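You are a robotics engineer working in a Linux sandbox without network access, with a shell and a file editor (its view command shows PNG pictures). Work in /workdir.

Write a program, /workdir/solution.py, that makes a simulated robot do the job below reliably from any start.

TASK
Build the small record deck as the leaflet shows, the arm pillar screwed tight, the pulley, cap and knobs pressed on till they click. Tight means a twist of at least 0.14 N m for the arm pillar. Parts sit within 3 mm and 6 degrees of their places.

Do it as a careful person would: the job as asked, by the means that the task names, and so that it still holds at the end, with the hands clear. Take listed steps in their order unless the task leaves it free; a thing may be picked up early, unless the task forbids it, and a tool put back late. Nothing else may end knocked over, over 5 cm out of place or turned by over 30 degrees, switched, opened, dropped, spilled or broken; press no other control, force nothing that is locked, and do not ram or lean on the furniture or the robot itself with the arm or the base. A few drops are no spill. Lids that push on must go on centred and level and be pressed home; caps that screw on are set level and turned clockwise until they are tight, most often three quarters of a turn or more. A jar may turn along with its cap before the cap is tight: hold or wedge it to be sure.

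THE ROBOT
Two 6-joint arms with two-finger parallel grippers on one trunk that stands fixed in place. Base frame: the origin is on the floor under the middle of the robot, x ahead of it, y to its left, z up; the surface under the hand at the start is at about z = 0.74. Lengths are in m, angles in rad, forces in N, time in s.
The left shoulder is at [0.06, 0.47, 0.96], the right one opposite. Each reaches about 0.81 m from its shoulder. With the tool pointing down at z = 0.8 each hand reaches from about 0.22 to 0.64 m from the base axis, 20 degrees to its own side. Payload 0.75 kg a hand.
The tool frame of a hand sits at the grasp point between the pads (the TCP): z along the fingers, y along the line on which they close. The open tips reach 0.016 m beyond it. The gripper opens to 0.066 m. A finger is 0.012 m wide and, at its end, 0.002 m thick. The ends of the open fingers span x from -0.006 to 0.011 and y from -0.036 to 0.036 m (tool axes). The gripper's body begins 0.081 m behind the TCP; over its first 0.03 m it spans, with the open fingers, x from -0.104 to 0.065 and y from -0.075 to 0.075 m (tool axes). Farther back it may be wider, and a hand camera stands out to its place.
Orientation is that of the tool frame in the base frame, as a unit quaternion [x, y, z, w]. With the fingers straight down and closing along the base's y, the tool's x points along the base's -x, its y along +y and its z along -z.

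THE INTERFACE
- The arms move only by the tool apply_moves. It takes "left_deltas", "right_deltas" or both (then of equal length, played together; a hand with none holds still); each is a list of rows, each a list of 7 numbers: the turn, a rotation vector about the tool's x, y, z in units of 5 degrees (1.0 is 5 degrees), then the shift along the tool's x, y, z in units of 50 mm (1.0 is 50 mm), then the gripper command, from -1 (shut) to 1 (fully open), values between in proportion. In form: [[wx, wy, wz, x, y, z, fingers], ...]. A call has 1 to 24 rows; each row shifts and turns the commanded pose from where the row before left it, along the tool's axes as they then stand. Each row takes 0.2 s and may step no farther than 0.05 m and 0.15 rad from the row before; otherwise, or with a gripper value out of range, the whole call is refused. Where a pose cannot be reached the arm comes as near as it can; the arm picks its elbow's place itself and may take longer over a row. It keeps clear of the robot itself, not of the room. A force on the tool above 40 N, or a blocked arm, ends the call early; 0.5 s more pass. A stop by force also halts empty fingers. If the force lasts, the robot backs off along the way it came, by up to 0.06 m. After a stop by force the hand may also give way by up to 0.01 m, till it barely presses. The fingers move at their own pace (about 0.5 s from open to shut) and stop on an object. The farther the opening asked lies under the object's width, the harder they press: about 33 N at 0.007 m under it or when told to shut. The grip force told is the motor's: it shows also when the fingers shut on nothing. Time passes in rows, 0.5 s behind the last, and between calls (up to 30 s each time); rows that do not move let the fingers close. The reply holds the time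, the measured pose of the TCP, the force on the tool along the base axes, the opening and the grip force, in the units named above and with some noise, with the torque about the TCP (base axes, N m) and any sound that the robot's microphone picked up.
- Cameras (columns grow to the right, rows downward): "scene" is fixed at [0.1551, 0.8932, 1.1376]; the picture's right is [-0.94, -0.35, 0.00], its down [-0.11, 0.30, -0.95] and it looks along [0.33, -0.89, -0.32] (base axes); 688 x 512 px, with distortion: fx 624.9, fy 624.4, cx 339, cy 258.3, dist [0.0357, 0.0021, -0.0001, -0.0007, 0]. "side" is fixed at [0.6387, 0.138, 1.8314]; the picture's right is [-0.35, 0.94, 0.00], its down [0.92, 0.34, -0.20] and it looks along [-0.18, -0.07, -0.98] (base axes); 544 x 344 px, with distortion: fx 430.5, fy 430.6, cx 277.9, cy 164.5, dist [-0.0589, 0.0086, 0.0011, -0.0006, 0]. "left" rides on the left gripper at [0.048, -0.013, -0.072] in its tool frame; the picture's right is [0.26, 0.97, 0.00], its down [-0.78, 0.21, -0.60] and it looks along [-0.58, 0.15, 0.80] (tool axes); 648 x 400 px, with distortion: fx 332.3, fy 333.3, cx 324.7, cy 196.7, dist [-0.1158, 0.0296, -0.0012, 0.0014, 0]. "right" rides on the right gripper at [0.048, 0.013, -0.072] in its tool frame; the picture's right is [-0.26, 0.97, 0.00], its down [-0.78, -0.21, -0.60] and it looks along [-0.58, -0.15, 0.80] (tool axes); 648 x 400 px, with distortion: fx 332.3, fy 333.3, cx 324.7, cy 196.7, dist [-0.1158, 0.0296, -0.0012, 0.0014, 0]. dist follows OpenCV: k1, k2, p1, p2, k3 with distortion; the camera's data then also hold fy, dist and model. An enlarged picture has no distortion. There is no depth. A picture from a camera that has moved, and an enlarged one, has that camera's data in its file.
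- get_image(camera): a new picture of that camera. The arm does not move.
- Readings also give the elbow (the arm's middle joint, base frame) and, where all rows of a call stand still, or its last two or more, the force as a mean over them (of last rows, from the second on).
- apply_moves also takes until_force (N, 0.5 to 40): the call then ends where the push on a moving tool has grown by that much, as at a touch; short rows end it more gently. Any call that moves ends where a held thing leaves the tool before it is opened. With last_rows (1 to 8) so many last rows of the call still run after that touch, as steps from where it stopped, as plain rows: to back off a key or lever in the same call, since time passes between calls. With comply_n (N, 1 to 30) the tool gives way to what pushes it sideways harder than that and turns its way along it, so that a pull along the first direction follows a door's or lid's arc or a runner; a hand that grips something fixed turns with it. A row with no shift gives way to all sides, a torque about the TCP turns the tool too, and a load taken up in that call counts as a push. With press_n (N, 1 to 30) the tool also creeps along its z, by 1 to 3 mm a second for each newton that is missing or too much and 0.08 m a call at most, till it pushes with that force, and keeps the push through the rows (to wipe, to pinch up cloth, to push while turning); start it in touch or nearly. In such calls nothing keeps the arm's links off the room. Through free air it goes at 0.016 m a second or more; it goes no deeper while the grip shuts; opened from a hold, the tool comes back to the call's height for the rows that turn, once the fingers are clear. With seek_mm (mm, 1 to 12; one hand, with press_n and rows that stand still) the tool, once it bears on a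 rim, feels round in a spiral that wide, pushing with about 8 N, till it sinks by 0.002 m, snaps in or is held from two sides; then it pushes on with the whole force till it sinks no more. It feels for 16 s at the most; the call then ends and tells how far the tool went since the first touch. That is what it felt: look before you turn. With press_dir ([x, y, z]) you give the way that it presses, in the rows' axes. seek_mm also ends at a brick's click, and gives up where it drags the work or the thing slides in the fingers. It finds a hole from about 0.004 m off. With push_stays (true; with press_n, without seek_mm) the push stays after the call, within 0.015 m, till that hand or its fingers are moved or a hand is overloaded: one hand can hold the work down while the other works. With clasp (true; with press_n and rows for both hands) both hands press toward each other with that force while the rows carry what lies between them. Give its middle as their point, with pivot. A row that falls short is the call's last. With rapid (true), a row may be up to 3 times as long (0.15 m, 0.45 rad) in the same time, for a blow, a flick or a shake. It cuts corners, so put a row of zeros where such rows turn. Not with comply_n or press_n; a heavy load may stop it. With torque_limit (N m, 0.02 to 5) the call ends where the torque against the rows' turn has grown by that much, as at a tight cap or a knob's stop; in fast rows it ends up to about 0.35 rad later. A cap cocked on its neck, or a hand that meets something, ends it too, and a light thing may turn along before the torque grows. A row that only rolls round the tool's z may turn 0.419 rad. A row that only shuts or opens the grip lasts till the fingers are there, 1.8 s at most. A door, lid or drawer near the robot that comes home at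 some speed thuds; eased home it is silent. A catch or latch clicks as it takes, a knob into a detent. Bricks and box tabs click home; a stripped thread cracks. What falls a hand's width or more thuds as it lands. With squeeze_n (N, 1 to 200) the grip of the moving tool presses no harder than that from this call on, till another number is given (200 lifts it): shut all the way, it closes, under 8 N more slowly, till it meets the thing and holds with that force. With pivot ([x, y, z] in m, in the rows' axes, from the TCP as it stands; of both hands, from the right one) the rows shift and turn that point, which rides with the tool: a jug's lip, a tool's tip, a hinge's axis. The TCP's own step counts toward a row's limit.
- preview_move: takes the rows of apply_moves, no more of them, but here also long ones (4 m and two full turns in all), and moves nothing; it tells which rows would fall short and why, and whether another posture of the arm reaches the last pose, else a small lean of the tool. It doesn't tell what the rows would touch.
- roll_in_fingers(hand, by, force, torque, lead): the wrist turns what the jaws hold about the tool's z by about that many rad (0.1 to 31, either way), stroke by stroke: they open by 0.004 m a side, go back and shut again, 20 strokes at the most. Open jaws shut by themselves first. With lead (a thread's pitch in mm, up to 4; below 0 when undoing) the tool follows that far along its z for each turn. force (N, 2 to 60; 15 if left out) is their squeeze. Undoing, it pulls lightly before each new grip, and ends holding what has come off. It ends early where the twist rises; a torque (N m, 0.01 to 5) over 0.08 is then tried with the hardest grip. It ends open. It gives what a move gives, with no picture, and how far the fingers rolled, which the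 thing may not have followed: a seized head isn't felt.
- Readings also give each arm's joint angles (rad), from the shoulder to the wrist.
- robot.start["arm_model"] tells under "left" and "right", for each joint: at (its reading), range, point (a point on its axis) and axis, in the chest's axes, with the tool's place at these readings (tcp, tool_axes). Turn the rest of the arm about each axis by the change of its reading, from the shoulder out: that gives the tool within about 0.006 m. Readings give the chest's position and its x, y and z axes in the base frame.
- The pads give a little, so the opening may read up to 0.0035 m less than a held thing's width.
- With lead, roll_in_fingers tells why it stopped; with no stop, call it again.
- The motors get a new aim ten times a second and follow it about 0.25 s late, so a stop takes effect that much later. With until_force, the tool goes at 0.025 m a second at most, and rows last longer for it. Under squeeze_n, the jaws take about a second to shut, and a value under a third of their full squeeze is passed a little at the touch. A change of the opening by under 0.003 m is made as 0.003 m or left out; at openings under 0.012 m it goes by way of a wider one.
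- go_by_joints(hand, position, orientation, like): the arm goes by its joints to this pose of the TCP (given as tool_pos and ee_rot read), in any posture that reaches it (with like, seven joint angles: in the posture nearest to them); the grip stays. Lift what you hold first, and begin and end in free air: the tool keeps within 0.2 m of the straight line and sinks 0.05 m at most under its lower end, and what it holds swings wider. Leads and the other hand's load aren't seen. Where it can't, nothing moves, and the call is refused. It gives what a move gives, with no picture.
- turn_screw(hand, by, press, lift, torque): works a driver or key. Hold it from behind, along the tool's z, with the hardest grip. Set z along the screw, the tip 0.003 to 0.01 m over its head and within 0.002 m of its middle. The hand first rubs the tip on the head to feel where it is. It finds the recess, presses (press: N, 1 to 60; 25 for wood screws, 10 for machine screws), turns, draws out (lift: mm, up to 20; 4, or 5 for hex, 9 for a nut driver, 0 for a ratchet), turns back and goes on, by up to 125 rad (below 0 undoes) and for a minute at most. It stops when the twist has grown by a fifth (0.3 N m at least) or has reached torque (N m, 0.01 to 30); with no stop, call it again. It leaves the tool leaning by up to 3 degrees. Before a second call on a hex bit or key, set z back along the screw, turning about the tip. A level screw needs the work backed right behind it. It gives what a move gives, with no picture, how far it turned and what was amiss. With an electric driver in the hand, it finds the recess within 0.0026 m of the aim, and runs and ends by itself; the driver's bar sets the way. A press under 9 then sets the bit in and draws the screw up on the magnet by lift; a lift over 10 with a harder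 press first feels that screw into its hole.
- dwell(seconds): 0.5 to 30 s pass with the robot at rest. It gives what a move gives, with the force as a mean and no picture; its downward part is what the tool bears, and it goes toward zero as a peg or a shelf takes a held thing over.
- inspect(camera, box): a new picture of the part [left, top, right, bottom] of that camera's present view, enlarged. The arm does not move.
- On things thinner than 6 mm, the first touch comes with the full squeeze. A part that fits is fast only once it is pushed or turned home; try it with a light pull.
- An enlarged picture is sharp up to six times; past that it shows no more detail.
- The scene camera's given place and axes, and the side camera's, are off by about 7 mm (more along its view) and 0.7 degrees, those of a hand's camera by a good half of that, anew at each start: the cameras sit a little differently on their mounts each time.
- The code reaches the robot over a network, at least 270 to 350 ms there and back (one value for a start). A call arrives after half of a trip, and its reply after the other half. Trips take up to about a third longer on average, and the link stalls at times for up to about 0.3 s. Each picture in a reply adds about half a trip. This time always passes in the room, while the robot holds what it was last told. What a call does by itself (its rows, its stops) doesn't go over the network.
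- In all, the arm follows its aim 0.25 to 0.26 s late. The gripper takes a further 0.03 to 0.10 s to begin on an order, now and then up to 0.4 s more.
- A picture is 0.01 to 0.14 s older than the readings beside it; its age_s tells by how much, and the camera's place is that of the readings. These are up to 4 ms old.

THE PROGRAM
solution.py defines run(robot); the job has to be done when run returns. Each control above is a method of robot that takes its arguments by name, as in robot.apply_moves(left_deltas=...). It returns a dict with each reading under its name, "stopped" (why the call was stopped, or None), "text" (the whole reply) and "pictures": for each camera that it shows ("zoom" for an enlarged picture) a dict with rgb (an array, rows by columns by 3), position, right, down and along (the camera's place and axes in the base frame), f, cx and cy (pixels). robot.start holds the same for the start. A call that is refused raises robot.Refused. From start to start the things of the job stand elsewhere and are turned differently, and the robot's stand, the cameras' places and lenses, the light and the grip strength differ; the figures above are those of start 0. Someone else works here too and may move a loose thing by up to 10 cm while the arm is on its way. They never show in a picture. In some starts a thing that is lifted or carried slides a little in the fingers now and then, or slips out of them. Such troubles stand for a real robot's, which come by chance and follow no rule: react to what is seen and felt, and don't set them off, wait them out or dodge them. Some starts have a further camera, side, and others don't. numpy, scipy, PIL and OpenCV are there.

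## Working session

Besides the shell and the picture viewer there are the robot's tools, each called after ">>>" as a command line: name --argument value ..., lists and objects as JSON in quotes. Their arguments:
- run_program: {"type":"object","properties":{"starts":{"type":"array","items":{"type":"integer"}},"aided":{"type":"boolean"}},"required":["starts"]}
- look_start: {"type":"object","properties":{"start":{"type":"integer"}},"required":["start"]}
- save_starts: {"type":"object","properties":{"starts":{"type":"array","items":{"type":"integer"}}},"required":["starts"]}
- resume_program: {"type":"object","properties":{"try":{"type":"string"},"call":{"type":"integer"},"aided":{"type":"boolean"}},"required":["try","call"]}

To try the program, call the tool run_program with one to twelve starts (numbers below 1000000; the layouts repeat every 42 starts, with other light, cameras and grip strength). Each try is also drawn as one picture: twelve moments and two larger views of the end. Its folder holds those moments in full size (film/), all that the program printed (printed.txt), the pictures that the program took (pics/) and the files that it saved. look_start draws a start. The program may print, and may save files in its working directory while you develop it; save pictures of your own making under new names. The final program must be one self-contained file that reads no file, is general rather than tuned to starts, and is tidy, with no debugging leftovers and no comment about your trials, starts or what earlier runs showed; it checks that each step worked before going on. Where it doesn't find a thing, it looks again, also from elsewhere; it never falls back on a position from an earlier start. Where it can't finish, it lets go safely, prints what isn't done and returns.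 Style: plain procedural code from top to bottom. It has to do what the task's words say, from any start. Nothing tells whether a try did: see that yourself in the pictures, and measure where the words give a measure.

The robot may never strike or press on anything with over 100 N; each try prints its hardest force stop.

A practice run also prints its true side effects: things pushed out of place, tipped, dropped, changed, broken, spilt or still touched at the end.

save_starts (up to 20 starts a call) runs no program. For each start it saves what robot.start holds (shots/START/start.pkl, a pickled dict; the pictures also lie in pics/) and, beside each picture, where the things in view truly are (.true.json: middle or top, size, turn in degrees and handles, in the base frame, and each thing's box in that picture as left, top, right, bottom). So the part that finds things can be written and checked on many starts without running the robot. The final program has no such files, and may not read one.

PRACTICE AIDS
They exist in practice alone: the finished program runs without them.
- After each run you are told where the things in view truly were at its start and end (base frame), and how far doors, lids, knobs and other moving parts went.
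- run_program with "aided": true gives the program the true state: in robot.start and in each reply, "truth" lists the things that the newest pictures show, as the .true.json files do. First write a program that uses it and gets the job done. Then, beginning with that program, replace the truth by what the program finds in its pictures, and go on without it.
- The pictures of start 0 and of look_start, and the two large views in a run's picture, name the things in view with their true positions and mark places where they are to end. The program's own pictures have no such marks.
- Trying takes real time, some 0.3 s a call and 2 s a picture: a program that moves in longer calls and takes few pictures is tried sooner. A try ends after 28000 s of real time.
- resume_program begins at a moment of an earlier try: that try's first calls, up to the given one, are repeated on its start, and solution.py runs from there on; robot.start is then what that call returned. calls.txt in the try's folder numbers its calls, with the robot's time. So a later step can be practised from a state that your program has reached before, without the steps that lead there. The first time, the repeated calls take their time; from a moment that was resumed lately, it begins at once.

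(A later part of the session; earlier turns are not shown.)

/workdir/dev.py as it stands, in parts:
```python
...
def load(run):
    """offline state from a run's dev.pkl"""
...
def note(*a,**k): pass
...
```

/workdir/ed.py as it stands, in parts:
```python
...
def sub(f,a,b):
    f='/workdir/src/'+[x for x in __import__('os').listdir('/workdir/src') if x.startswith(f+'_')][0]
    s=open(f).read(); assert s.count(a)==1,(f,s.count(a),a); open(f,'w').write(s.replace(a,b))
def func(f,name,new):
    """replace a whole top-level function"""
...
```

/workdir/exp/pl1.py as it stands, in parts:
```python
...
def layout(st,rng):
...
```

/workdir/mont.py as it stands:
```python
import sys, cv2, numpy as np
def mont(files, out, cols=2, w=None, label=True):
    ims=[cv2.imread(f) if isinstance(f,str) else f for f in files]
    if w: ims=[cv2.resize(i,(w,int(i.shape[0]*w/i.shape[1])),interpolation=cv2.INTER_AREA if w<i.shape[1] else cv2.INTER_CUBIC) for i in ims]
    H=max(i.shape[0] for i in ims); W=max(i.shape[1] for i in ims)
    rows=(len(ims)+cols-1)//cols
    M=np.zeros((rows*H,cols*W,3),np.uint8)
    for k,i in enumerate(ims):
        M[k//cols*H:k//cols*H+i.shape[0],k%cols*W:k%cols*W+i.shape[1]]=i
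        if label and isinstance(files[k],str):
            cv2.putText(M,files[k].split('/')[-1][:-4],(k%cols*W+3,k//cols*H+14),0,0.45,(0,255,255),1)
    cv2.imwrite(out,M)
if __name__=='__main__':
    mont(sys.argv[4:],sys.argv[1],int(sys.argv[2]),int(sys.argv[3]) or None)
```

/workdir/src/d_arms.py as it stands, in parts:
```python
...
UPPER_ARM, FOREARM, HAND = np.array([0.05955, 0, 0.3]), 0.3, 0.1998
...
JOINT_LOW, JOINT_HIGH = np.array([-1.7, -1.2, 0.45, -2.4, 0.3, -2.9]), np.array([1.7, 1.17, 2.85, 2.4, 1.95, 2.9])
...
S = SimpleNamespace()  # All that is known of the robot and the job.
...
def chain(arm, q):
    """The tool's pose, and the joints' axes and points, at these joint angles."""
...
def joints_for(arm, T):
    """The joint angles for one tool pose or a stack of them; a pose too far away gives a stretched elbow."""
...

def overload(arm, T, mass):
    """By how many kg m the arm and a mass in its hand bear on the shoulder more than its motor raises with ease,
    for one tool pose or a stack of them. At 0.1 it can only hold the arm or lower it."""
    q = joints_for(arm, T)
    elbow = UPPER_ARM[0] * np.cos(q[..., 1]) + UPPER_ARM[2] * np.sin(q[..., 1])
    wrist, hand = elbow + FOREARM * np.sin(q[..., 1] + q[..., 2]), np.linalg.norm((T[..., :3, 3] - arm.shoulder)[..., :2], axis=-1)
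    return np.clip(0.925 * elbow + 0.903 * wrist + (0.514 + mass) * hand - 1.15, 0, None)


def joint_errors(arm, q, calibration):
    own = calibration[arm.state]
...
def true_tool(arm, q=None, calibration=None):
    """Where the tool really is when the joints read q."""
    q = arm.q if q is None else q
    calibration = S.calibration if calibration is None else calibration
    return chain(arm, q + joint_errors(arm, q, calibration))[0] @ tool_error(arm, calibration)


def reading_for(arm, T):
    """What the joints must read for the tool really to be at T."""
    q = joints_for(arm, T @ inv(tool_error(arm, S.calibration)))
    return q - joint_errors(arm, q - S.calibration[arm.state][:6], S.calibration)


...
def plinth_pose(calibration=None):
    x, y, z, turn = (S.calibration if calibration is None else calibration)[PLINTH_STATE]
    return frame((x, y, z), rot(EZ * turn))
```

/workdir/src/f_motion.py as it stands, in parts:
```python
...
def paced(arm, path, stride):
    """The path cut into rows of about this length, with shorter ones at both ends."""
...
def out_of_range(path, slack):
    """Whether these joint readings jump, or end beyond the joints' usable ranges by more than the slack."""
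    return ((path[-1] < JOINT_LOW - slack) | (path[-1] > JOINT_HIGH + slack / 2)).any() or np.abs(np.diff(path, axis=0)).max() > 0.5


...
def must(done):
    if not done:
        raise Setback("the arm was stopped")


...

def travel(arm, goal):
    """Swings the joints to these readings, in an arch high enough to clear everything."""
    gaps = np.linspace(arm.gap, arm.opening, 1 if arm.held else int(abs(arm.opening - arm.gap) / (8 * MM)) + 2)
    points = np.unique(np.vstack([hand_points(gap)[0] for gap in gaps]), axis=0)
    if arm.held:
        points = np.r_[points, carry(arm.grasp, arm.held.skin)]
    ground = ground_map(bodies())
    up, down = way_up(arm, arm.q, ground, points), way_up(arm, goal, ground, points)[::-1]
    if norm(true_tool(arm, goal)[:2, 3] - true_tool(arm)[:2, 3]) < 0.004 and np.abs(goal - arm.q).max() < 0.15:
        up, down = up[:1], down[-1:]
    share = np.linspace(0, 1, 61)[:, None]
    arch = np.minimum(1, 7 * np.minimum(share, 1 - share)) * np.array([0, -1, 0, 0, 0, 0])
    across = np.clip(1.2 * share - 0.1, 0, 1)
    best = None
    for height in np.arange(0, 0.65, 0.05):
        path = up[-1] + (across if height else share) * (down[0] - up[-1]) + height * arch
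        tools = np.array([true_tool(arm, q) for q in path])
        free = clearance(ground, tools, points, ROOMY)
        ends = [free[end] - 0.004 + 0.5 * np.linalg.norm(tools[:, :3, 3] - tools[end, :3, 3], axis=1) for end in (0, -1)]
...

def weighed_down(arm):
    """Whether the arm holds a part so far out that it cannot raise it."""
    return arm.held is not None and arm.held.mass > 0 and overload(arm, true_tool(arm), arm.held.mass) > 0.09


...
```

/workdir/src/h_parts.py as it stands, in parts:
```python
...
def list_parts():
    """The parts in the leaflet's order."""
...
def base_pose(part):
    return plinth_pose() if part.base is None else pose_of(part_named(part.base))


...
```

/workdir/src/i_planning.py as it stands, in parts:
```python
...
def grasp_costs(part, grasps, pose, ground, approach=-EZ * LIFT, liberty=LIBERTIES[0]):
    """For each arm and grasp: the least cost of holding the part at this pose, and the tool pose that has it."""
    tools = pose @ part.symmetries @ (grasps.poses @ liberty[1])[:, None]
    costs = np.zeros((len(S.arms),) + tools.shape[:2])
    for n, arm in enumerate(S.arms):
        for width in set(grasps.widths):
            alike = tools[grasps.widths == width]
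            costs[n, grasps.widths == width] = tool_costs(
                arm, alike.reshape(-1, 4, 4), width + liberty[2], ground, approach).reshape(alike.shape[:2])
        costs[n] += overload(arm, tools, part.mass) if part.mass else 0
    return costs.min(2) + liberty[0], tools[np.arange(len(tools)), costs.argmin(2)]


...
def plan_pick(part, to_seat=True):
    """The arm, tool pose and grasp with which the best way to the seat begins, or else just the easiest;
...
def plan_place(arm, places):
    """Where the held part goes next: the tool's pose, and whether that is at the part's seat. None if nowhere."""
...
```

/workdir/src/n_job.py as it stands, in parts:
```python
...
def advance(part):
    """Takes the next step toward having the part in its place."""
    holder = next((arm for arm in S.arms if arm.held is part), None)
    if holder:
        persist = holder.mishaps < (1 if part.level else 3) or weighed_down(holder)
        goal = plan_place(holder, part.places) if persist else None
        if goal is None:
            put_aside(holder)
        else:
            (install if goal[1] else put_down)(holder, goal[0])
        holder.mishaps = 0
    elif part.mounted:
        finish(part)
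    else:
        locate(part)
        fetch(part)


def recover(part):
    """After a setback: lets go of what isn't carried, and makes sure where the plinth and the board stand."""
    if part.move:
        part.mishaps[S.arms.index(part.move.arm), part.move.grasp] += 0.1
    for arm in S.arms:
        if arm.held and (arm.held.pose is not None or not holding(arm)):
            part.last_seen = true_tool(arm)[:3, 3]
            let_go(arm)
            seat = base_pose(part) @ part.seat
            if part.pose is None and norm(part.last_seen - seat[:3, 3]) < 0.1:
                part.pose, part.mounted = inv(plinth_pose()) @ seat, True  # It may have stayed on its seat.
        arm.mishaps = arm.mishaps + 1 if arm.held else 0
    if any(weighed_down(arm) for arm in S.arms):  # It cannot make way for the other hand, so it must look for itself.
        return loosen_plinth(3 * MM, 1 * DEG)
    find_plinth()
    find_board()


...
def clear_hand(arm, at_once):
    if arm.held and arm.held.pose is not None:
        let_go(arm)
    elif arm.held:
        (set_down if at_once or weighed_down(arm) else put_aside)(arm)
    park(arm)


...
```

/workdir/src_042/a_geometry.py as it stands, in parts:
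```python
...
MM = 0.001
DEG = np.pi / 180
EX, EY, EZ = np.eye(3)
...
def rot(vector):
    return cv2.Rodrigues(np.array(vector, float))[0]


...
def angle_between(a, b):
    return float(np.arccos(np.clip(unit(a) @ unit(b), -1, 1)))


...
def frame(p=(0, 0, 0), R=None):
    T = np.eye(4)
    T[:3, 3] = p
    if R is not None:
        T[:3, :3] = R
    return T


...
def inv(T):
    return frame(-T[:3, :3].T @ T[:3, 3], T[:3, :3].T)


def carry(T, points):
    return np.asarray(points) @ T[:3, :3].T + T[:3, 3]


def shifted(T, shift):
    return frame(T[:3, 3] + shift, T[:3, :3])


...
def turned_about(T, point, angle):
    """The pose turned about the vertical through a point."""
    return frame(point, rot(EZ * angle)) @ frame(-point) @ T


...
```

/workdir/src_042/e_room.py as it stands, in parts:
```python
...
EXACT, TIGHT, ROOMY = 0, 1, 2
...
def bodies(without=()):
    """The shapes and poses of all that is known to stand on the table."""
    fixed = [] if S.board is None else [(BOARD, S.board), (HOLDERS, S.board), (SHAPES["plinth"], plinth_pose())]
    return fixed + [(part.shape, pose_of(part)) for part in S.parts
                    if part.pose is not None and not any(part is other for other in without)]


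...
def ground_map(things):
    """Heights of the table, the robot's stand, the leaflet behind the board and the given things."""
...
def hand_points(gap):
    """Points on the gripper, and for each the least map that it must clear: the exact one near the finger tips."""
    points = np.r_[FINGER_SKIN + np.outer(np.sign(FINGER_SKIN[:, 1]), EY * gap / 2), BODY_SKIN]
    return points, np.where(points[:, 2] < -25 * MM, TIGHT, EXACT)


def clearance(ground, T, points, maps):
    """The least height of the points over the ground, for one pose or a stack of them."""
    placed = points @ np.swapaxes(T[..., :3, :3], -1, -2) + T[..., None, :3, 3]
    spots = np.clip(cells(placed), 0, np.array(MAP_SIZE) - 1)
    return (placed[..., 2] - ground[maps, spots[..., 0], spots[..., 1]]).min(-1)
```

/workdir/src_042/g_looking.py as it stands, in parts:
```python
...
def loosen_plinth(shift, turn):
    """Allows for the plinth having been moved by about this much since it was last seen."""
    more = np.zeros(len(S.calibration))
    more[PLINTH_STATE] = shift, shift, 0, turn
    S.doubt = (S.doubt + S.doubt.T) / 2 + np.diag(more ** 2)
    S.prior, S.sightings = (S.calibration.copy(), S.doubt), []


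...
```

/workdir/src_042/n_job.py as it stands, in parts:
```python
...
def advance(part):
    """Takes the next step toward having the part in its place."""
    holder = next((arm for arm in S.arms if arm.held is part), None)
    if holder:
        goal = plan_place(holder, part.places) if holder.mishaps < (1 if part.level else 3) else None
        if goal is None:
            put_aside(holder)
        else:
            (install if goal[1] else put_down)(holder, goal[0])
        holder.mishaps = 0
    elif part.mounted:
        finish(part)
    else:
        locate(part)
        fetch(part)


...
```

View /workdir/tmp/m.png

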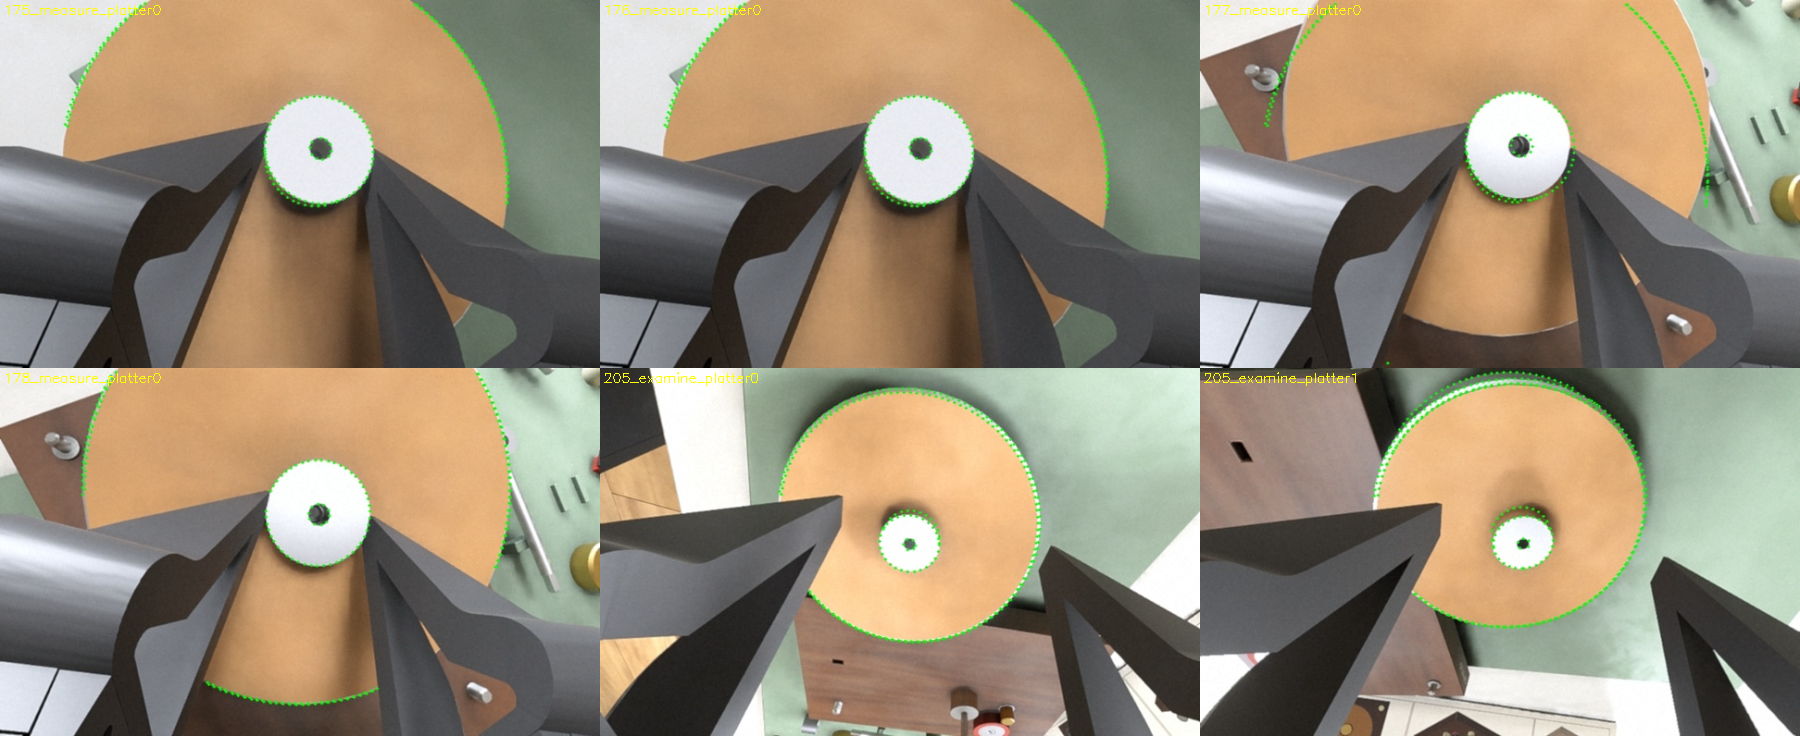

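```bash
cd /workdir && cat > exp/tl.py <<'E'
from dev import *
for run in sys.argv[1:]:
    calls=pickle.load(open(f'/workdir/runs/{run}/calls.pkl','rb')); print('==',run)
    prev=None; up={}
    for i,(n,k,r) in enumerate(calls):
        if n!='apply_moves': continue
        for h in ('left','right'):
            if h+'_deltas' not in k or not prev: continue
            T=frame(prev[h+'_tool_pos'],Rotation.from_quat(prev[h+'_ee_rot']).as_matrix())
            held=abs(prev[h+'_finger_gap']-0.0365)<0.001 and k[h+'_deltas'][0][6]==-1
            if not held: up.pop(h,None); continue
            up.setdefault(h,T[2,:3].copy()); rows=np.array(k[h+'_deltas']); tl=[]; zs=[]
            for row in rows: T=T@frame(row[3:6]*0.05,rot(row[:3]*5*DEG)); tl.append(angle_between(T[:3,:3]@up[h],EZ)/DEG); zs.append(T[2,3])
            if len(rows)>9: print(i+1,h[0],len(rows),'max tilt %.0f end %.0f'%(max(tl),tl[-1]),'z',np.array(zs[::4]),'gap %.1f>%.1f'%(prev[h+'_finger_gap']*1000,r[h+'_finger_gap']*1000),'grip',prev[h+'_grip_force'],np.delete(prev[h+'_joint angles'],2)[3:],np.delete(r[h+'_joint angles'],2)[3:],(r['stopped'] or '')[:60])
        prev=r
E
./py exp/tl.py $(cd runs; ls -d 044_* 042_start{33,35,37,39,41,75,117} 037_*) | cut -c1-230
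```

```text
== 037_start42
257 l 23 max tilt 6 end 6 z [0.817 0.829 0.849 0.872 0.897 0.849] gap 36.5>36.5 grip 33.6 [ 0.592  0.595 -1.075] [ 0.119  1.077 -0.127] 
== 037_start53
340 l 24 max tilt 64 end 64 z [0.809 0.844 0.832 0.833 0.835 0.837] gap 36.3>36.3 grip 31.2 [1.328 0.571 1.189] [ 0.84   0.592 -0.016] 
341 l 24 max tilt 83 end 73 z [0.861 0.865 0.869 0.873 0.879 0.886] gap 36.3>36.3 grip 31.2 [ 0.84   0.592 -0.016] [ 0.284  0.625 -1.358] 
342 l 24 max tilt 71 end 2 z [0.891 0.899 0.909 0.921 0.933 0.934] gap 36.3>36.3 grip 30.9 [ 0.284  0.625 -1.358] [-0.253  0.635 -2.744] 
== 037_start54
354 l 24 max tilt 6 end 3 z [0.818 0.85  0.874 0.9   0.927 0.857] gap 36.5>36.5 grip 33.3 [ 0.014  0.737 -0.126] [ 0.003  1.339 -0.077] 
== 037_start56
352 l 21 max tilt 6 end 6 z [0.81  0.822 0.843 0.865 0.87  0.835] gap 36.7>36.7 grip 24.9 [-0.386  0.616  0.543] [-0.141  0.991  0.056] 
== 037_start57
253 l 20 max tilt 4 end 4 z [0.817 0.83  0.856 0.884 0.852] gap 36.5>36.4 grip 26.0 [-0.042  0.641  0.003] [-0.054  1.218  0.037] 
== 037_start58
243 l 20 max tilt 4 end 4 z [0.815 0.831 0.858 0.886 0.859] gap 36.5>36.5 grip 32.7 [ 0.012  1.023 -0.007] [0.021 1.471 0.089] 
== 037_start59
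216 l 23 max tilt 4 end 4 z [0.814 0.825 0.847 0.871 0.895 0.85 ] gap 36.3>36.3 grip 33.4 [ 0.031  0.709 -0.045] [ 0.03   1.253 -0.033] 
== 037_start60
225 l 24 max tilt 3 end 3 z [0.813 0.834 0.846 0.86  0.875 0.89 ] gap 36.5>36.5 grip 33.5 [ 0.122  0.592 -0.108] [0.075 1.161 0.002] 
== 042_start117
344 l 24 max tilt 6 end 6 z [0.792 0.827 0.822 0.841 0.865 0.837] gap 36.3>36.3 grip 32.7 [-1.492  0.585 -1.239] [-0.585  0.555 -2.477] 
== 042_start33
346 l 24 max tilt 6 end 6 z [0.798 0.833 0.85  0.867 0.895 0.89 ] gap 36.4>36.4 grip 30.0 [-1.892  0.71   2.292] [-1.084  0.342  1.138] 
== 042_start35
241 l 24 max tilt 5 end 5 z [0.819 0.831 0.852 0.874 0.898 0.866] gap 36.6>36.6 grip 32.9 [ 0.054  0.833 -0.045] [0.037 1.316 0.073] 
== 042_start37
214 l 24 max tilt 4 end 4 z [0.817 0.825 0.842 0.859 0.878 0.885] gap 36.6>36.6 grip 33.0 [ 0.01   1.054 -0.019] [ 0.021  1.407 -0.084] 
== 042_start39
423 l 24 max tilt 6 end 6 z [0.796 0.829 0.85  0.873 0.9   0.862] gap 36.7>36.7 grip 24.8 [-0.761  0.574  1.145] [ 0.044  0.887 -0.148] 
== 042_start41
216 l 24 max tilt 4 end 2 z [0.823 0.832 0.848 0.865 0.882 0.886] gap 36.3>36.3 grip 31.5 [0.012 0.789 0.026] [0.019 1.532 0.01 ] 
== 042_start75
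302 l 24 max tilt 25 end 15 z [0.8   0.835 0.922 0.871 0.867 0.892] gap 36.3>36.3 grip 32.9 [-1.878  0.7    2.288] [ 0.309  0.503 -0.391] 
303 l 13 max tilt 11 end 6 z [0.961 0.97  0.888 0.849] gap 36.3>36.3 grip 32.8 [ 0.309  0.503 -0.391] [ 1.012  0.421 -1.234] 
== 044_start120
214 l 22 max tilt 2 end 2 z [0.816 0.83  0.853 0.878 0.897 0.851] gap 36.4>0.0 grip 26.1 [-0.197  0.564  0.754] [0.038 0.857 0.113] stopped in row 21 (left hand): the held thing left the tool;
== 044_start34
272 l 16 max tilt 3 end 3 z [0.799 0.801 0.803 0.806] gap 36.5>36.5 grip 33.2 [ 0.089  0.607 -0.049] [ 0.089  0.593 -0.042] 
297 r 24 max tilt 52 end 52 z [0.788 0.82  0.875 0.918 0.926 0.916] gap 36.5>36.5 grip 33.1 [-1.449  0.637 -1.244] [-0.789  0.641 -0.803] 
298 r 24 max tilt 86 end 84 z [0.913 0.906 0.902 0.9   0.9   0.903] gap 36.5>36.5 grip 33.6 [-0.789  0.641 -0.803] [0.141 0.627 0.237] 
299 r 24 max tilt 82 end 19 z [0.906 0.914 0.923 0.935 0.949 0.965] gap 36.5>36.5 grip 32.9 [0.141 0.627 0.237] [1.068 0.593 1.276] 
300 r 11 max tilt 16 end 5 z [0.968 0.935 0.862] gap 36.5>36.5 grip 32.5 [1.068 0.593 1.276] [1.307 0.576 1.361] 
== 044_start61
248 l 23 max tilt 5 end 4 z [0.803 0.812 0.829 0.852 0.883 0.835] gap 36.5>36.5 grip 32.7 [1.286 0.62  1.213] [0.269 0.576 2.719] 
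== 044_start68
248 l 23 max tilt 5 end 5 z [0.792 0.827 0.825 0.846 0.873 0.834] gap 36.5>0.0 grip 32.8 [1.609 0.525 1.173] [1.471 0.525 1.346] stopped in row 7 (left hand): the held thing left the tool; 
297 l 23 max tilt 5 end 5 z [0.791 0.826 0.824 0.845 0.872 0.832] gap 36.5>36.5 grip 33.3 [1.623 0.532 1.15 ] [0.742 0.496 2.271] 
== 044_start76
251 l 16 max tilt 3 end 3 z [0.801 0.804 0.807 0.811] gap 36.7>36.7 grip 30.5 [ 0.084  0.618 -0.033] [ 0.082  0.639 -0.045] 
276 r 24 max tilt 52 end 52 z [0.791 0.829 0.885 0.928 0.939 0.93 ] gap 36.7>36.7 grip 29.9 [-1.648  0.492 -1.159] [-0.892  0.527 -0.81 ] 
277 r 24 max tilt 89 end 87 z [0.922 0.915 0.91  0.906 0.904 0.904] gap 36.7>36.7 grip 30.5 [-0.892  0.527 -0.81 ] [0.044 0.56  0.211] 
278 r 24 max tilt 86 end 25 z [0.906 0.91  0.918 0.927 0.939 0.953] gap 36.7>36.7 grip 30.0 [0.044 0.56  0.211] [0.977 0.581 1.257] 
279 r 12 max tilt 19 end 10 z [0.936 0.915 0.841] gap 36.7>36.7 grip 30.2 [0.977 0.581 1.257] [1.272 0.569 1.405] 
== 044_start87
248 l 20 max tilt 5 end 5 z [0.807 0.822 0.849 0.879 0.849] gap 36.5>36.3 grip 27.9 [ 0.101  0.578 -0.19 ] [ 0.044  1.004 -0.075] 
== 044_start90
290 l 24 max tilt 60 end 60 z [0.79  0.826 0.891 0.919 0.887 0.884] gap 36.7>36.7 grip 32.9 [1.41  0.581 1.267] [0.822 0.616 0.52 ] 
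291 l 24 max tilt 90 end 85 z [0.903 0.901 0.901 0.903 0.907 0.912] gap 36.7>36.7 grip 33.3 [0.822 0.616 0.52 ] [ 0.016  0.656 -0.639] 
292 l 24 max tilt 84 end 13 z [0.92  0.93  0.943 0.959 0.977 0.993] gap 36.7>36.7 grip 33.5 [ 0.016  0.656 -0.639] [-0.827  0.688 -1.819] 
== 044_start95
306 l 24 max tilt 64 end 64 z [0.814 0.848 0.836 0.837 0.838 0.839] gap 36.4>36.3 grip 28.2 [1.323 0.572 1.183] [ 0.829  0.593 -0.002] 
307 l 24 max tilt 82 end 73 z [0.861 0.864 0.868 0.872 0.877 0.883] gap 36.3>36.3 grip 28.6 [ 0.829  0.593 -0.002] [ 0.283  0.613 -1.349] 
308 l 24 max tilt 71 end 3 z [0.886 0.894 0.904 0.914 0.926 0.928] gap 36.3>36.3 grip 27.6 [ 0.283  0.613 -1.349] [-0.274  0.627 -2.723] 
312 l 24 max tilt 35 end 35 z [0.895 0.927 0.969 0.968 0.946 0.927] gap 36.3>36.3 grip 28.1 [-0.29   0.593 -2.705] [-0.258  0.677 -2.733] stopped in row 10 (left hand): the arm was blocked; the comm
313 l 24 max tilt 35 end 35 z [0.898 0.931 0.973 0.971 0.948 0.929] gap 36.3>36.3 grip 28.7 [-0.258  0.677 -2.733] [-0.225  0.784 -2.763] stopped in row 10 (left hand): the arm was blocked; the comm
314 l 24 max tilt 36 end 36 z [0.911 0.932 0.977 0.963 0.942 0.925] gap 36.3>36.3 grip 28.1 [-0.225  0.784 -2.763] [-0.211  0.859 -2.735] stopped in row 10 (left hand): the arm was blocked; the comm
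315 l 24 max tilt 37 end 37 z [0.913 0.935 0.975 0.953 0.934 0.918] gap 36.3>36.3 grip 28.7 [-0.211  0.859 -2.735] [-0.201  0.927 -2.663] stopped in row 9 (left hand): the arm was blocked; the comma
316 l 24 max tilt 36 end 36 z [0.908 0.929 0.944 0.924 0.906 0.891] gap 36.3>36.4 grip 27.4 [-0.201  0.927 -2.663] [-0.187  1.044 -2.428] stopped in row 12 (left hand): the arm was blocked; the comm
317 l 24 max tilt 36 end 35 z [0.895 0.927 0.947 0.93  0.911 0.896] gap 36.4>36.4 grip 28.0 [-0.187  1.044 -2.428] [-0.175  1.239 -2.115] stopped in row 14 (left hand): the arm was blocked; the comm
318 l 24 max tilt 36 end 30 z [0.906 0.926 0.939 0.918 0.9   0.885] gap 36.4>0.0 grip 27.8 [-0.175  1.239 -2.115] [-0.171  1.527 -0.911] stopped in row 23 (left hand): the held thing left the tool;
369 l 24 max tilt 55 end 55 z [0.814 0.853 0.906 0.894 0.89  0.888] gap 36.7>36.7 grip 28.3 [-0.745  1.222 -0.934] [-0.316  1.035  0.14 ] 
370 l 24 max tilt 66 end 50 z [0.912 0.916 0.922 0.931 0.942 0.955] gap 36.7>36.7 grip 27.9 [-0.316  1.035  0.14 ] [0.265 0.759 1.658] 
371 l 19 max tilt 47 end 13 z [0.97  0.986 0.987 0.933 0.854] gap 36.7>36.7 grip 27.7 [0.265 0.759 1.658] [0.574 0.588 2.356] 
```

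```bash
cd /workdir && grep -n "def turned_about" -A6 src/a_geometry.py && cat > tmp/e.py <<'E'
from ed import *
func('d','overload','''
def overload(arm, T, mass):
    """By how many kg m the arm and a mass in its hand bear on the shoulder more than its motor raises with ease,
    for one tool pose or a stack of them. From 0.1 on it can only hold the arm or lower it."""
    q = joints_for(arm, T)
    elbow = UPPER_ARM[0] * np.cos(q[..., 1]) + UPPER_ARM[2] * np.sin(q[..., 1])
    wrist = elbow + FOREARM * np.sin(q[..., 1] + q[..., 2])
    hand = wrist + HAND * (T[..., 0, 2] * np.cos(q[..., 0]) + T[..., 1, 2] * np.sin(q[..., 0]))
    return np.clip(0.925 * elbow + 0.903 * wrist + (0.514 + mass) * hand - 1.145, 0, None)
''')
func('f','weighed_down','')
sub('f','''def travel(arm, goal):''','''def ease_shoulder(arm, ground, points):
    """Raises a heavy part by the elbow alone, then swings it inward round the wrist till the shoulder can take over."""
    def excess(q):
        return overload(arm, chain(arm, q)[0], arm.held.mass)

    if not arm.held.mass or excess(arm.q) < 0.08:
        return
    elbows = np.linspace(arm.q[2], min(arm.q[2], JOINT_LOW[2]), 8)
    wrists = [chain(arm, np.r_[arm.q[:2], elbow, arm.q[3:]])[2][-1] for elbow in elbows]
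    rise, paths = [joints_for(arm, shifted(chain(arm, arm.q)[0], wrist - wrists[0])) for wrist in wrists], []
    for turn in (-0.08, 0.08):
        path = rise.copy()
        while excess(path[-1]) > 0.02:
            q = joints_for(arm, turned_about(chain(arm, path[-1])[0], wrists[-1], turn))
            if out_of_range([path[-1], q], 0.2) or clearance(ground, true_tool(arm, q), points, ROOMY) < 0:
                break
            path.append(q)
        paths.append(path)
    path = min(paths, key=lambda path: excess(path[-1]) + 0.0005 * len(path))
    note('ease', None, None, [], (excess(arm.q), excess(path[-1]), arm.q, path[-1]))
    must(follow(arm, paced(arm, path, 0.015), free=False))


def travel(arm, goal):''')
sub('f','''    if arm.held:
        points = np.r_[points, carry(arm.grasp, arm.held.skin)]
    ground = ground_map(bodies())
''','''    ground = ground_map(bodies())
    if arm.held:
        points = np.r_[points, carry(arm.grasp, arm.held.skin)]
        ease_shoulder(arm, ground, points)
''')
sub('i','''        costs[n] += overload(arm, tools, part.mass) if part.mass else 0
''','''        if part.mass:  # It is best held near the shoulder, and not rolled over on its way.
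            roll = (joints_for(arm, tools) - arm.q)[..., 3::2].sum(-1) * (arm.held is part)
            costs[n] += overload(arm, tools, part.mass) + 0.3 * part.mass * np.clip(np.abs(roll) - 1, 0, None)
''')
sub('n','''        persist = holder.mishaps < (1 if part.level else 3) or weighed_down(holder)
        goal = plan_place(holder, part.places) if persist else None
''','''        goal = plan_place(holder, part.places) if holder.mishaps < (1 if part.level else 3) else None
''')
sub('n','''    if any(weighed_down(arm) for arm in S.arms):  # It cannot make way for the other hand, so it must look for itself.
        return loosen_plinth(3 * MM, 1 * DEG)
''','')
sub('n','''at_once or weighed_down(arm)''','at_once')
E
PYTHONPATH=. python3 tmp/e.py
cat > exp/pl6.py <<'E'
from dev import *
exec(open('/workdir/exp/pl1.py').read().split("if __name__")[0])
load('012_start2')
import dev
def follow(arm,path,free=True):
    global s
    s+='[ease %d rows to %.2f]'%(len(path),overload(arm,chain(arm,path[-1])[0],0.3)); return True
dev.follow=follow
for st in map(int,sys.argv[1:]):
    S.parts=list_parts(); layout(st,np.random.default_rng(st)); S.first_plinth=plinth_pose(); out=[]
    for p in S.parts[:4]:
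        if p.mass and p.pose is not None:
            s=''
            for k in range(5):
                m=plan_pick(p)
                if m is None: s+='NONE'; break
                s+='%s%d(%.2f)'%(m.arm.name[0].upper(),round(angle_between(p.grasps.poses[m.grasp][:3,2],-EZ)/DEG),overload(m.arm,m.tool,p.mass))
                a=m.arm; a.held=p; a.grasp=inv(p.grasps.poses[m.grasp]); a.gap=m.width; p.pose=None; a.q=reading_for(a,m.tool)
                r=plan_place(a,m.places)
                if r is None: s+='NOPLACE'; break
                q1=reading_for(a,shifted(r[0],EZ*0.04))
                s+='>%.2f tilt %d '%(overload(a,r[0],p.mass),max(angle_between((true_tool(a,q)@a.grasp)[:3,2],EZ) for q in np.linspace(a.q,q1,30))/DEG)
                a.q=q1; ease_shoulder(a,ground_map(bodies()),np.r_[hand_points(a.gap)[0],carry(a.grasp,p.skin)])
                a.held=None
                if r[1]: break
                p.pose=r[0]@a.grasp
            out.append(s)
        p.pose=inv(plinth_pose())@base_pose(p)@p.seat; p.mounted=True
    print(st,*out,flush=True)
E
(./py exp/pl6.py $(seq 0 20) > tmp/p5a.txt 2>&1 & ./py exp/pl6.py $(seq 21 41) > tmp/p5b.txt 2>&1; wait; cat tmp/p5a.txt tmp/p5b.txt)
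```

```text
81:def turned_about(T, point, angle):
82-    """The pose turned about the vertical through a point."""
83-    return frame(point, rot(EZ * angle)) @ frame(-point) @ T
84-
85-
86-def twist_between(A, B):
87-    """The shift and turn, in the outer frame's axes, that take pose A to pose B."""
Traceback (most recent call last):
  File "/workdir/exp/pl6.py", line 15, in <module>
    m=plan_pick(p)
  File "lib", line 1578, in plan_pick
  File "lib", line 1529, in seat_costs
  File "lib", line 1517, in grasp_costs
AttributeError: 'types.SimpleNamespace' object has no attribute 'q'
Traceback (most recent call last):
  File "/workdir/exp/pl6.py", line 15, in <module>
    m=plan_pick(p)
  File "lib", line 1578, in plan_pick
  File "lib", line 1529, in seat_costs
  File "lib", line 1517, in grasp_costs
AttributeError: 'types.SimpleNamespace' object has no attribute 'q'
```

```bash
cd /workdir && ls && ls exp src runs 2>/dev/null | head -100 && cat exp/pl6.py && cat dev.py | head -120
```

```text
bundle.py
dev.py
ed.py
exp
final.py
lg
mk
mont.py
pics
py
runs
shots
sol_038.py
solution.py
sq
src
src_028
src_029b
src_034
src_037
src_042
start0
tmp
exp:
b1.py
b2.py
b34.py
b35.py
c1.py
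c2.py
c3.py
calls.py
cl.py
d1.py
d2.py
d3.py
d4.py
d5.py
d6.py
d7.py
dr.py
el.py
ends.py
ends038.txt
f1.py
f2.py
f3.py
f4.py
fr3.py
fr4.py
fr5.py
fr6.py
fr7.py
fric.py
fric2.py
g1.py
g2.py
ih.py
ih2.py
j1.py
j2.py
k1.py
k2.py
ld.py
lv.py
mem.py
o1.py
old
p1.py
pl1.py
pl2.py
pl3.py
pl4.py
pl5.py
pl6.py
pr.py
press1.py
press2.py
pull.py
r1.py
r2.py
reach.py
reach2.py
res.py
rp.py
run_a.py
run_fric.py
run_fric2.py
run_servo.py
run_survey.py
run_two.py
sb.py
sh1.py
sl.py
t1.py
t2.py
ta.py
tl.py
tr.py
v1.py
v2.py

runs:
002_start0
003_start4
004_start4
006_start8
007_start0
007_start1
008_start1
008_start2
009_start1
010_start1
011_start1
011_start2
012_start10
012_start11
012_start13
012_start14
012_start15
012_start16
012_start2
012_start3
from dev import *
exec(open('/workdir/exp/pl1.py').read().split("if __name__")[0])
load('012_start2')
import dev
def follow(arm,path,free=True):
    global s
    s+='[ease %d rows to %.2f]'%(len(path),overload(arm,chain(arm,path[-1])[0],0.3)); return True
dev.follow=follow
for st in map(int,sys.argv[1:]):
    S.parts=list_parts(); layout(st,np.random.default_rng(st)); S.first_plinth=plinth_pose(); out=[]
    for p in S.parts[:4]:
        if p.mass and p.pose is not None:
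            s=''
            for k in range(5):
                m=plan_pick(p)
                if m is None: s+='NONE'; break
                s+='%s%d(%.2f)'%(m.arm.name[0].upper(),round(angle_between(p.grasps.poses[m.grasp][:3,2],-EZ)/DEG),overload(m.arm,m.tool,p.mass))
                a=m.arm; a.held=p; a.grasp=inv(p.grasps.poses[m.grasp]); a.gap=m.width; p.pose=None; a.q=reading_for(a,m.tool)
                r=plan_place(a,m.places)
                if r is None: s+='NOPLACE'; break
                q1=reading_for(a,shifted(r[0],EZ*0.04))
                s+='>%.2f tilt %d '%(overload(a,r[0],p.mass),max(angle_between((true_tool(a,q)@a.grasp)[:3,2],EZ) for q in np.linspace(a.q,q1,30))/DEG)
                a.q=q1; ease_shoulder(a,ground_map(bodies()),np.r_[hand_points(a.gap)[0],carry(a.grasp,p.skin)])
                a.held=None
                if r[1]: break
                p.pose=r[0]@a.grasp
            out.append(s)
        p.pose=inv(plinth_pose())@base_pose(p)@p.seat; p.mounted=True
    print(st,*out,flush=True)
import os, glob, pickle, json, sys, time
ROOT=os.path.dirname(os.path.abspath(__file__)) if '__file__' in globals() and 'dev.py' in __file__ else '/workdir'
def source(): return ''.join(open(f).read() for f in sorted(glob.glob('/workdir/src/[a-w]_*.py')))
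exec(compile(source(),'lib','exec'))
np.set_printoptions(precision=3,suppress=True,linewidth=200)
from mont import mont
def draw(view,items,scale=1,crop=None):
    img=np.ascontiguousarray(view.rgb[:,:,::-1]); 
    if scale!=1: img=cv2.resize(img,None,fx=scale,fy=scale,interpolation=cv2.INTER_CUBIC)
    allp=[]
    for k,(shape,T) in enumerate(items):
        e,px,n,d=visible_edges(shape,T,view,3/scale)
        px=(px+0.5)*scale-0.5; allp.append(px)
        for p in px: cv2.circle(img,(int(p[0]*16),int(p[1]*16)),8,[(0,255,0),(255,0,255),(0,255,255),(255,255,0)][k%4],-1,cv2.LINE_AA,4)
    if crop and len(allp[0]):
        lo=np.maximum(allp[0].min(0)-crop,0).astype(int); hi=(allp[0].max(0)+crop).astype(int); img=img[lo[1]:hi[1],lo[0]:hi[0]]
    return img
def fitsz(img,w,h):
    s=min(w/img.shape[1],h/img.shape[0]); return cv2.resize(img,None,fx=s,fy=s,interpolation=cv2.INTER_AREA if s<1 else cv2.INTER_CUBIC)
NAMES={'deck plinth':'plinth','idler wheel':'idler','platter spindle':'spindle','deck platter':'platter','record weight':'weight','arm rest':'rest','tone arm':'arm','counterweight':'counterweight','headshell':'headshell','motor pulley':'pulley','arm pillar':'pillar','pivot cap':'cap','deck knob':'knob'}
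def true_pose(t):
    n=NAMES[t['name']]; R=rot(EZ*t['yaw']*DEG); c=np.array(t['centre'])
    if n=='plinth': return frame([c[0],c[1],0.75+PLINTH_TOP],R)
    if n=='counterweight': R=R@rot(EX*np.pi/2)
    s=SHAPES[n].corners; return frame(c-R@(s.min(0)+s.max(0))/2,R)
class FakeRobot: pass
def load(run):
    """offline state from a run's dev.pkl"""
    import glob
    d=pickle.load(open(f'/workdir/runs/{run}/dev.pkl','rb'))
    S.board,S.parts,S.arms,S.clicks=None,[],[],0
    for n,name in enumerate(('left','right')):
        S.arms.append(SimpleNamespace(name=name,shoulder=SHOULDERS[name],held=None,grasp=None,opening=FULL_GAP,gap=0.066,state=slice(n*len(ARM_SPREADS),(n+1)*len(ARM_SPREADS)),mount=d['mounts'][name][0],given_mount=d['mounts'][name][1]))
    views=[]
    for p in d['views']:
        p=dict(p); rgb=cv2.imdecode(p.pop('png'),1); arm=S.arms[p.pop('arm')=='right']
        v=SimpleNamespace(**p,rgb=rgb,levels=[rgb],cache={},arm=arm)
        v.carried=[(fingers(v.gap),np.eye(4))]; place_view(v,v.tool); views.append(v)
    S.calibration,S.doubt=d['cal'],d['doubt']; S.prior=(S.calibration.copy(),S.doubt); S.sightings=[]
    return d,views
U6=np.r_[[1000]*3,[57.3]*3]
SURVEYS=(2,3,5,6,7,9,10,11,13,14,15,16)
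def survey_run(st,run='012'):
    d,views=load(f'{run}_start{st}'); S.board=d['board']
    th={}
    for f in glob.glob(f'/workdir/shots/{st%42}/pics/*.true.json'):
        for t in json.load(open(f))['things']: th[(t['name'],tuple(t['centre']))]=t
    th=list(th.values()); B=[t for t in th if 'board' in t['name']][0]; P=[t for t in th if t['name']=='deck plinth'][0]
    off=np.r_[(plinth_pose()[:3,3]-P['centre'])[:2],S.board[2,3]-0.75]
    S.random=np.random.default_rng(0)
    truth=[dict(t,name=NAMES[t['name']],centre=np.array(t['centre'])+off,T=shifted(true_pose(t),off)) for t in th if t['name'] in NAMES and t['name']!='deck plinth']
    return views,truth,(S.board[:3,3]-off-B['centre'])[:2]*1000,off*1000
def note(*a,**k): pass
def noted(run,k,i=0):
    d=pickle.load(open(f'/workdir/runs/{run}/n/{k:03d}.pkl','rb')); p=dict(d['views'][i]); rgb=cv2.imdecode(p.pop('png'),1)
    p['arm']=SimpleNamespace(green=d['green'],name=p['arm']); return SimpleNamespace(**p,rgb=rgb,levels=[rgb],cache={}),d['pose']
def rectify(view,T,origin,u,v,su,sv,px=10,gamma=0.6):
    a,b=np.meshgrid(np.arange(su[0],su[1],1/px),np.arange(sv[1],sv[0],-1/px))
    P=(np.array(origin)+a[...,None]*u+b[...,None]*v)*MM; pix=project(view,carry(T,P.reshape(-1,3)))[0].reshape(a.shape+(2,))
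    im=cv2.remap(view.rgb[:,:,::-1].copy(),pix.astype(np.float32),None,cv2.INTER_CUBIC); im=((im/255.)**gamma*255).astype(np.uint8)
    for x in range(int(np.ceil(su[0]/5))*5,int(su[1])+1,5):
        for y in range(int(np.ceil(sv[0]/5))*5,int(sv[1])+1,5):
            c=(int((x-su[0])*px),int((sv[1]-y)*px)); cv2.circle(im,c,2,(0,0,255) if x==0 or y==0 else (0,255,0),-1)
            if x==int(np.ceil(su[0]/5))*5: cv2.putText(im,str(y),(c[0]+3,c[1]+4),0,.4,(0,255,255))
    return im
def state(run,tag):
    d,n=pickle.load(open(f'/workdir/runs/{run}/ck_{tag}.pkl','rb')); vars(S).update(d); old=S.parts; S.parts=list_parts()
    for a,b in zip(old,S.parts):
        for key in ('pose','mounted','fastened','done','last_seen'): setattr(b,key,getattr(a,key))
```

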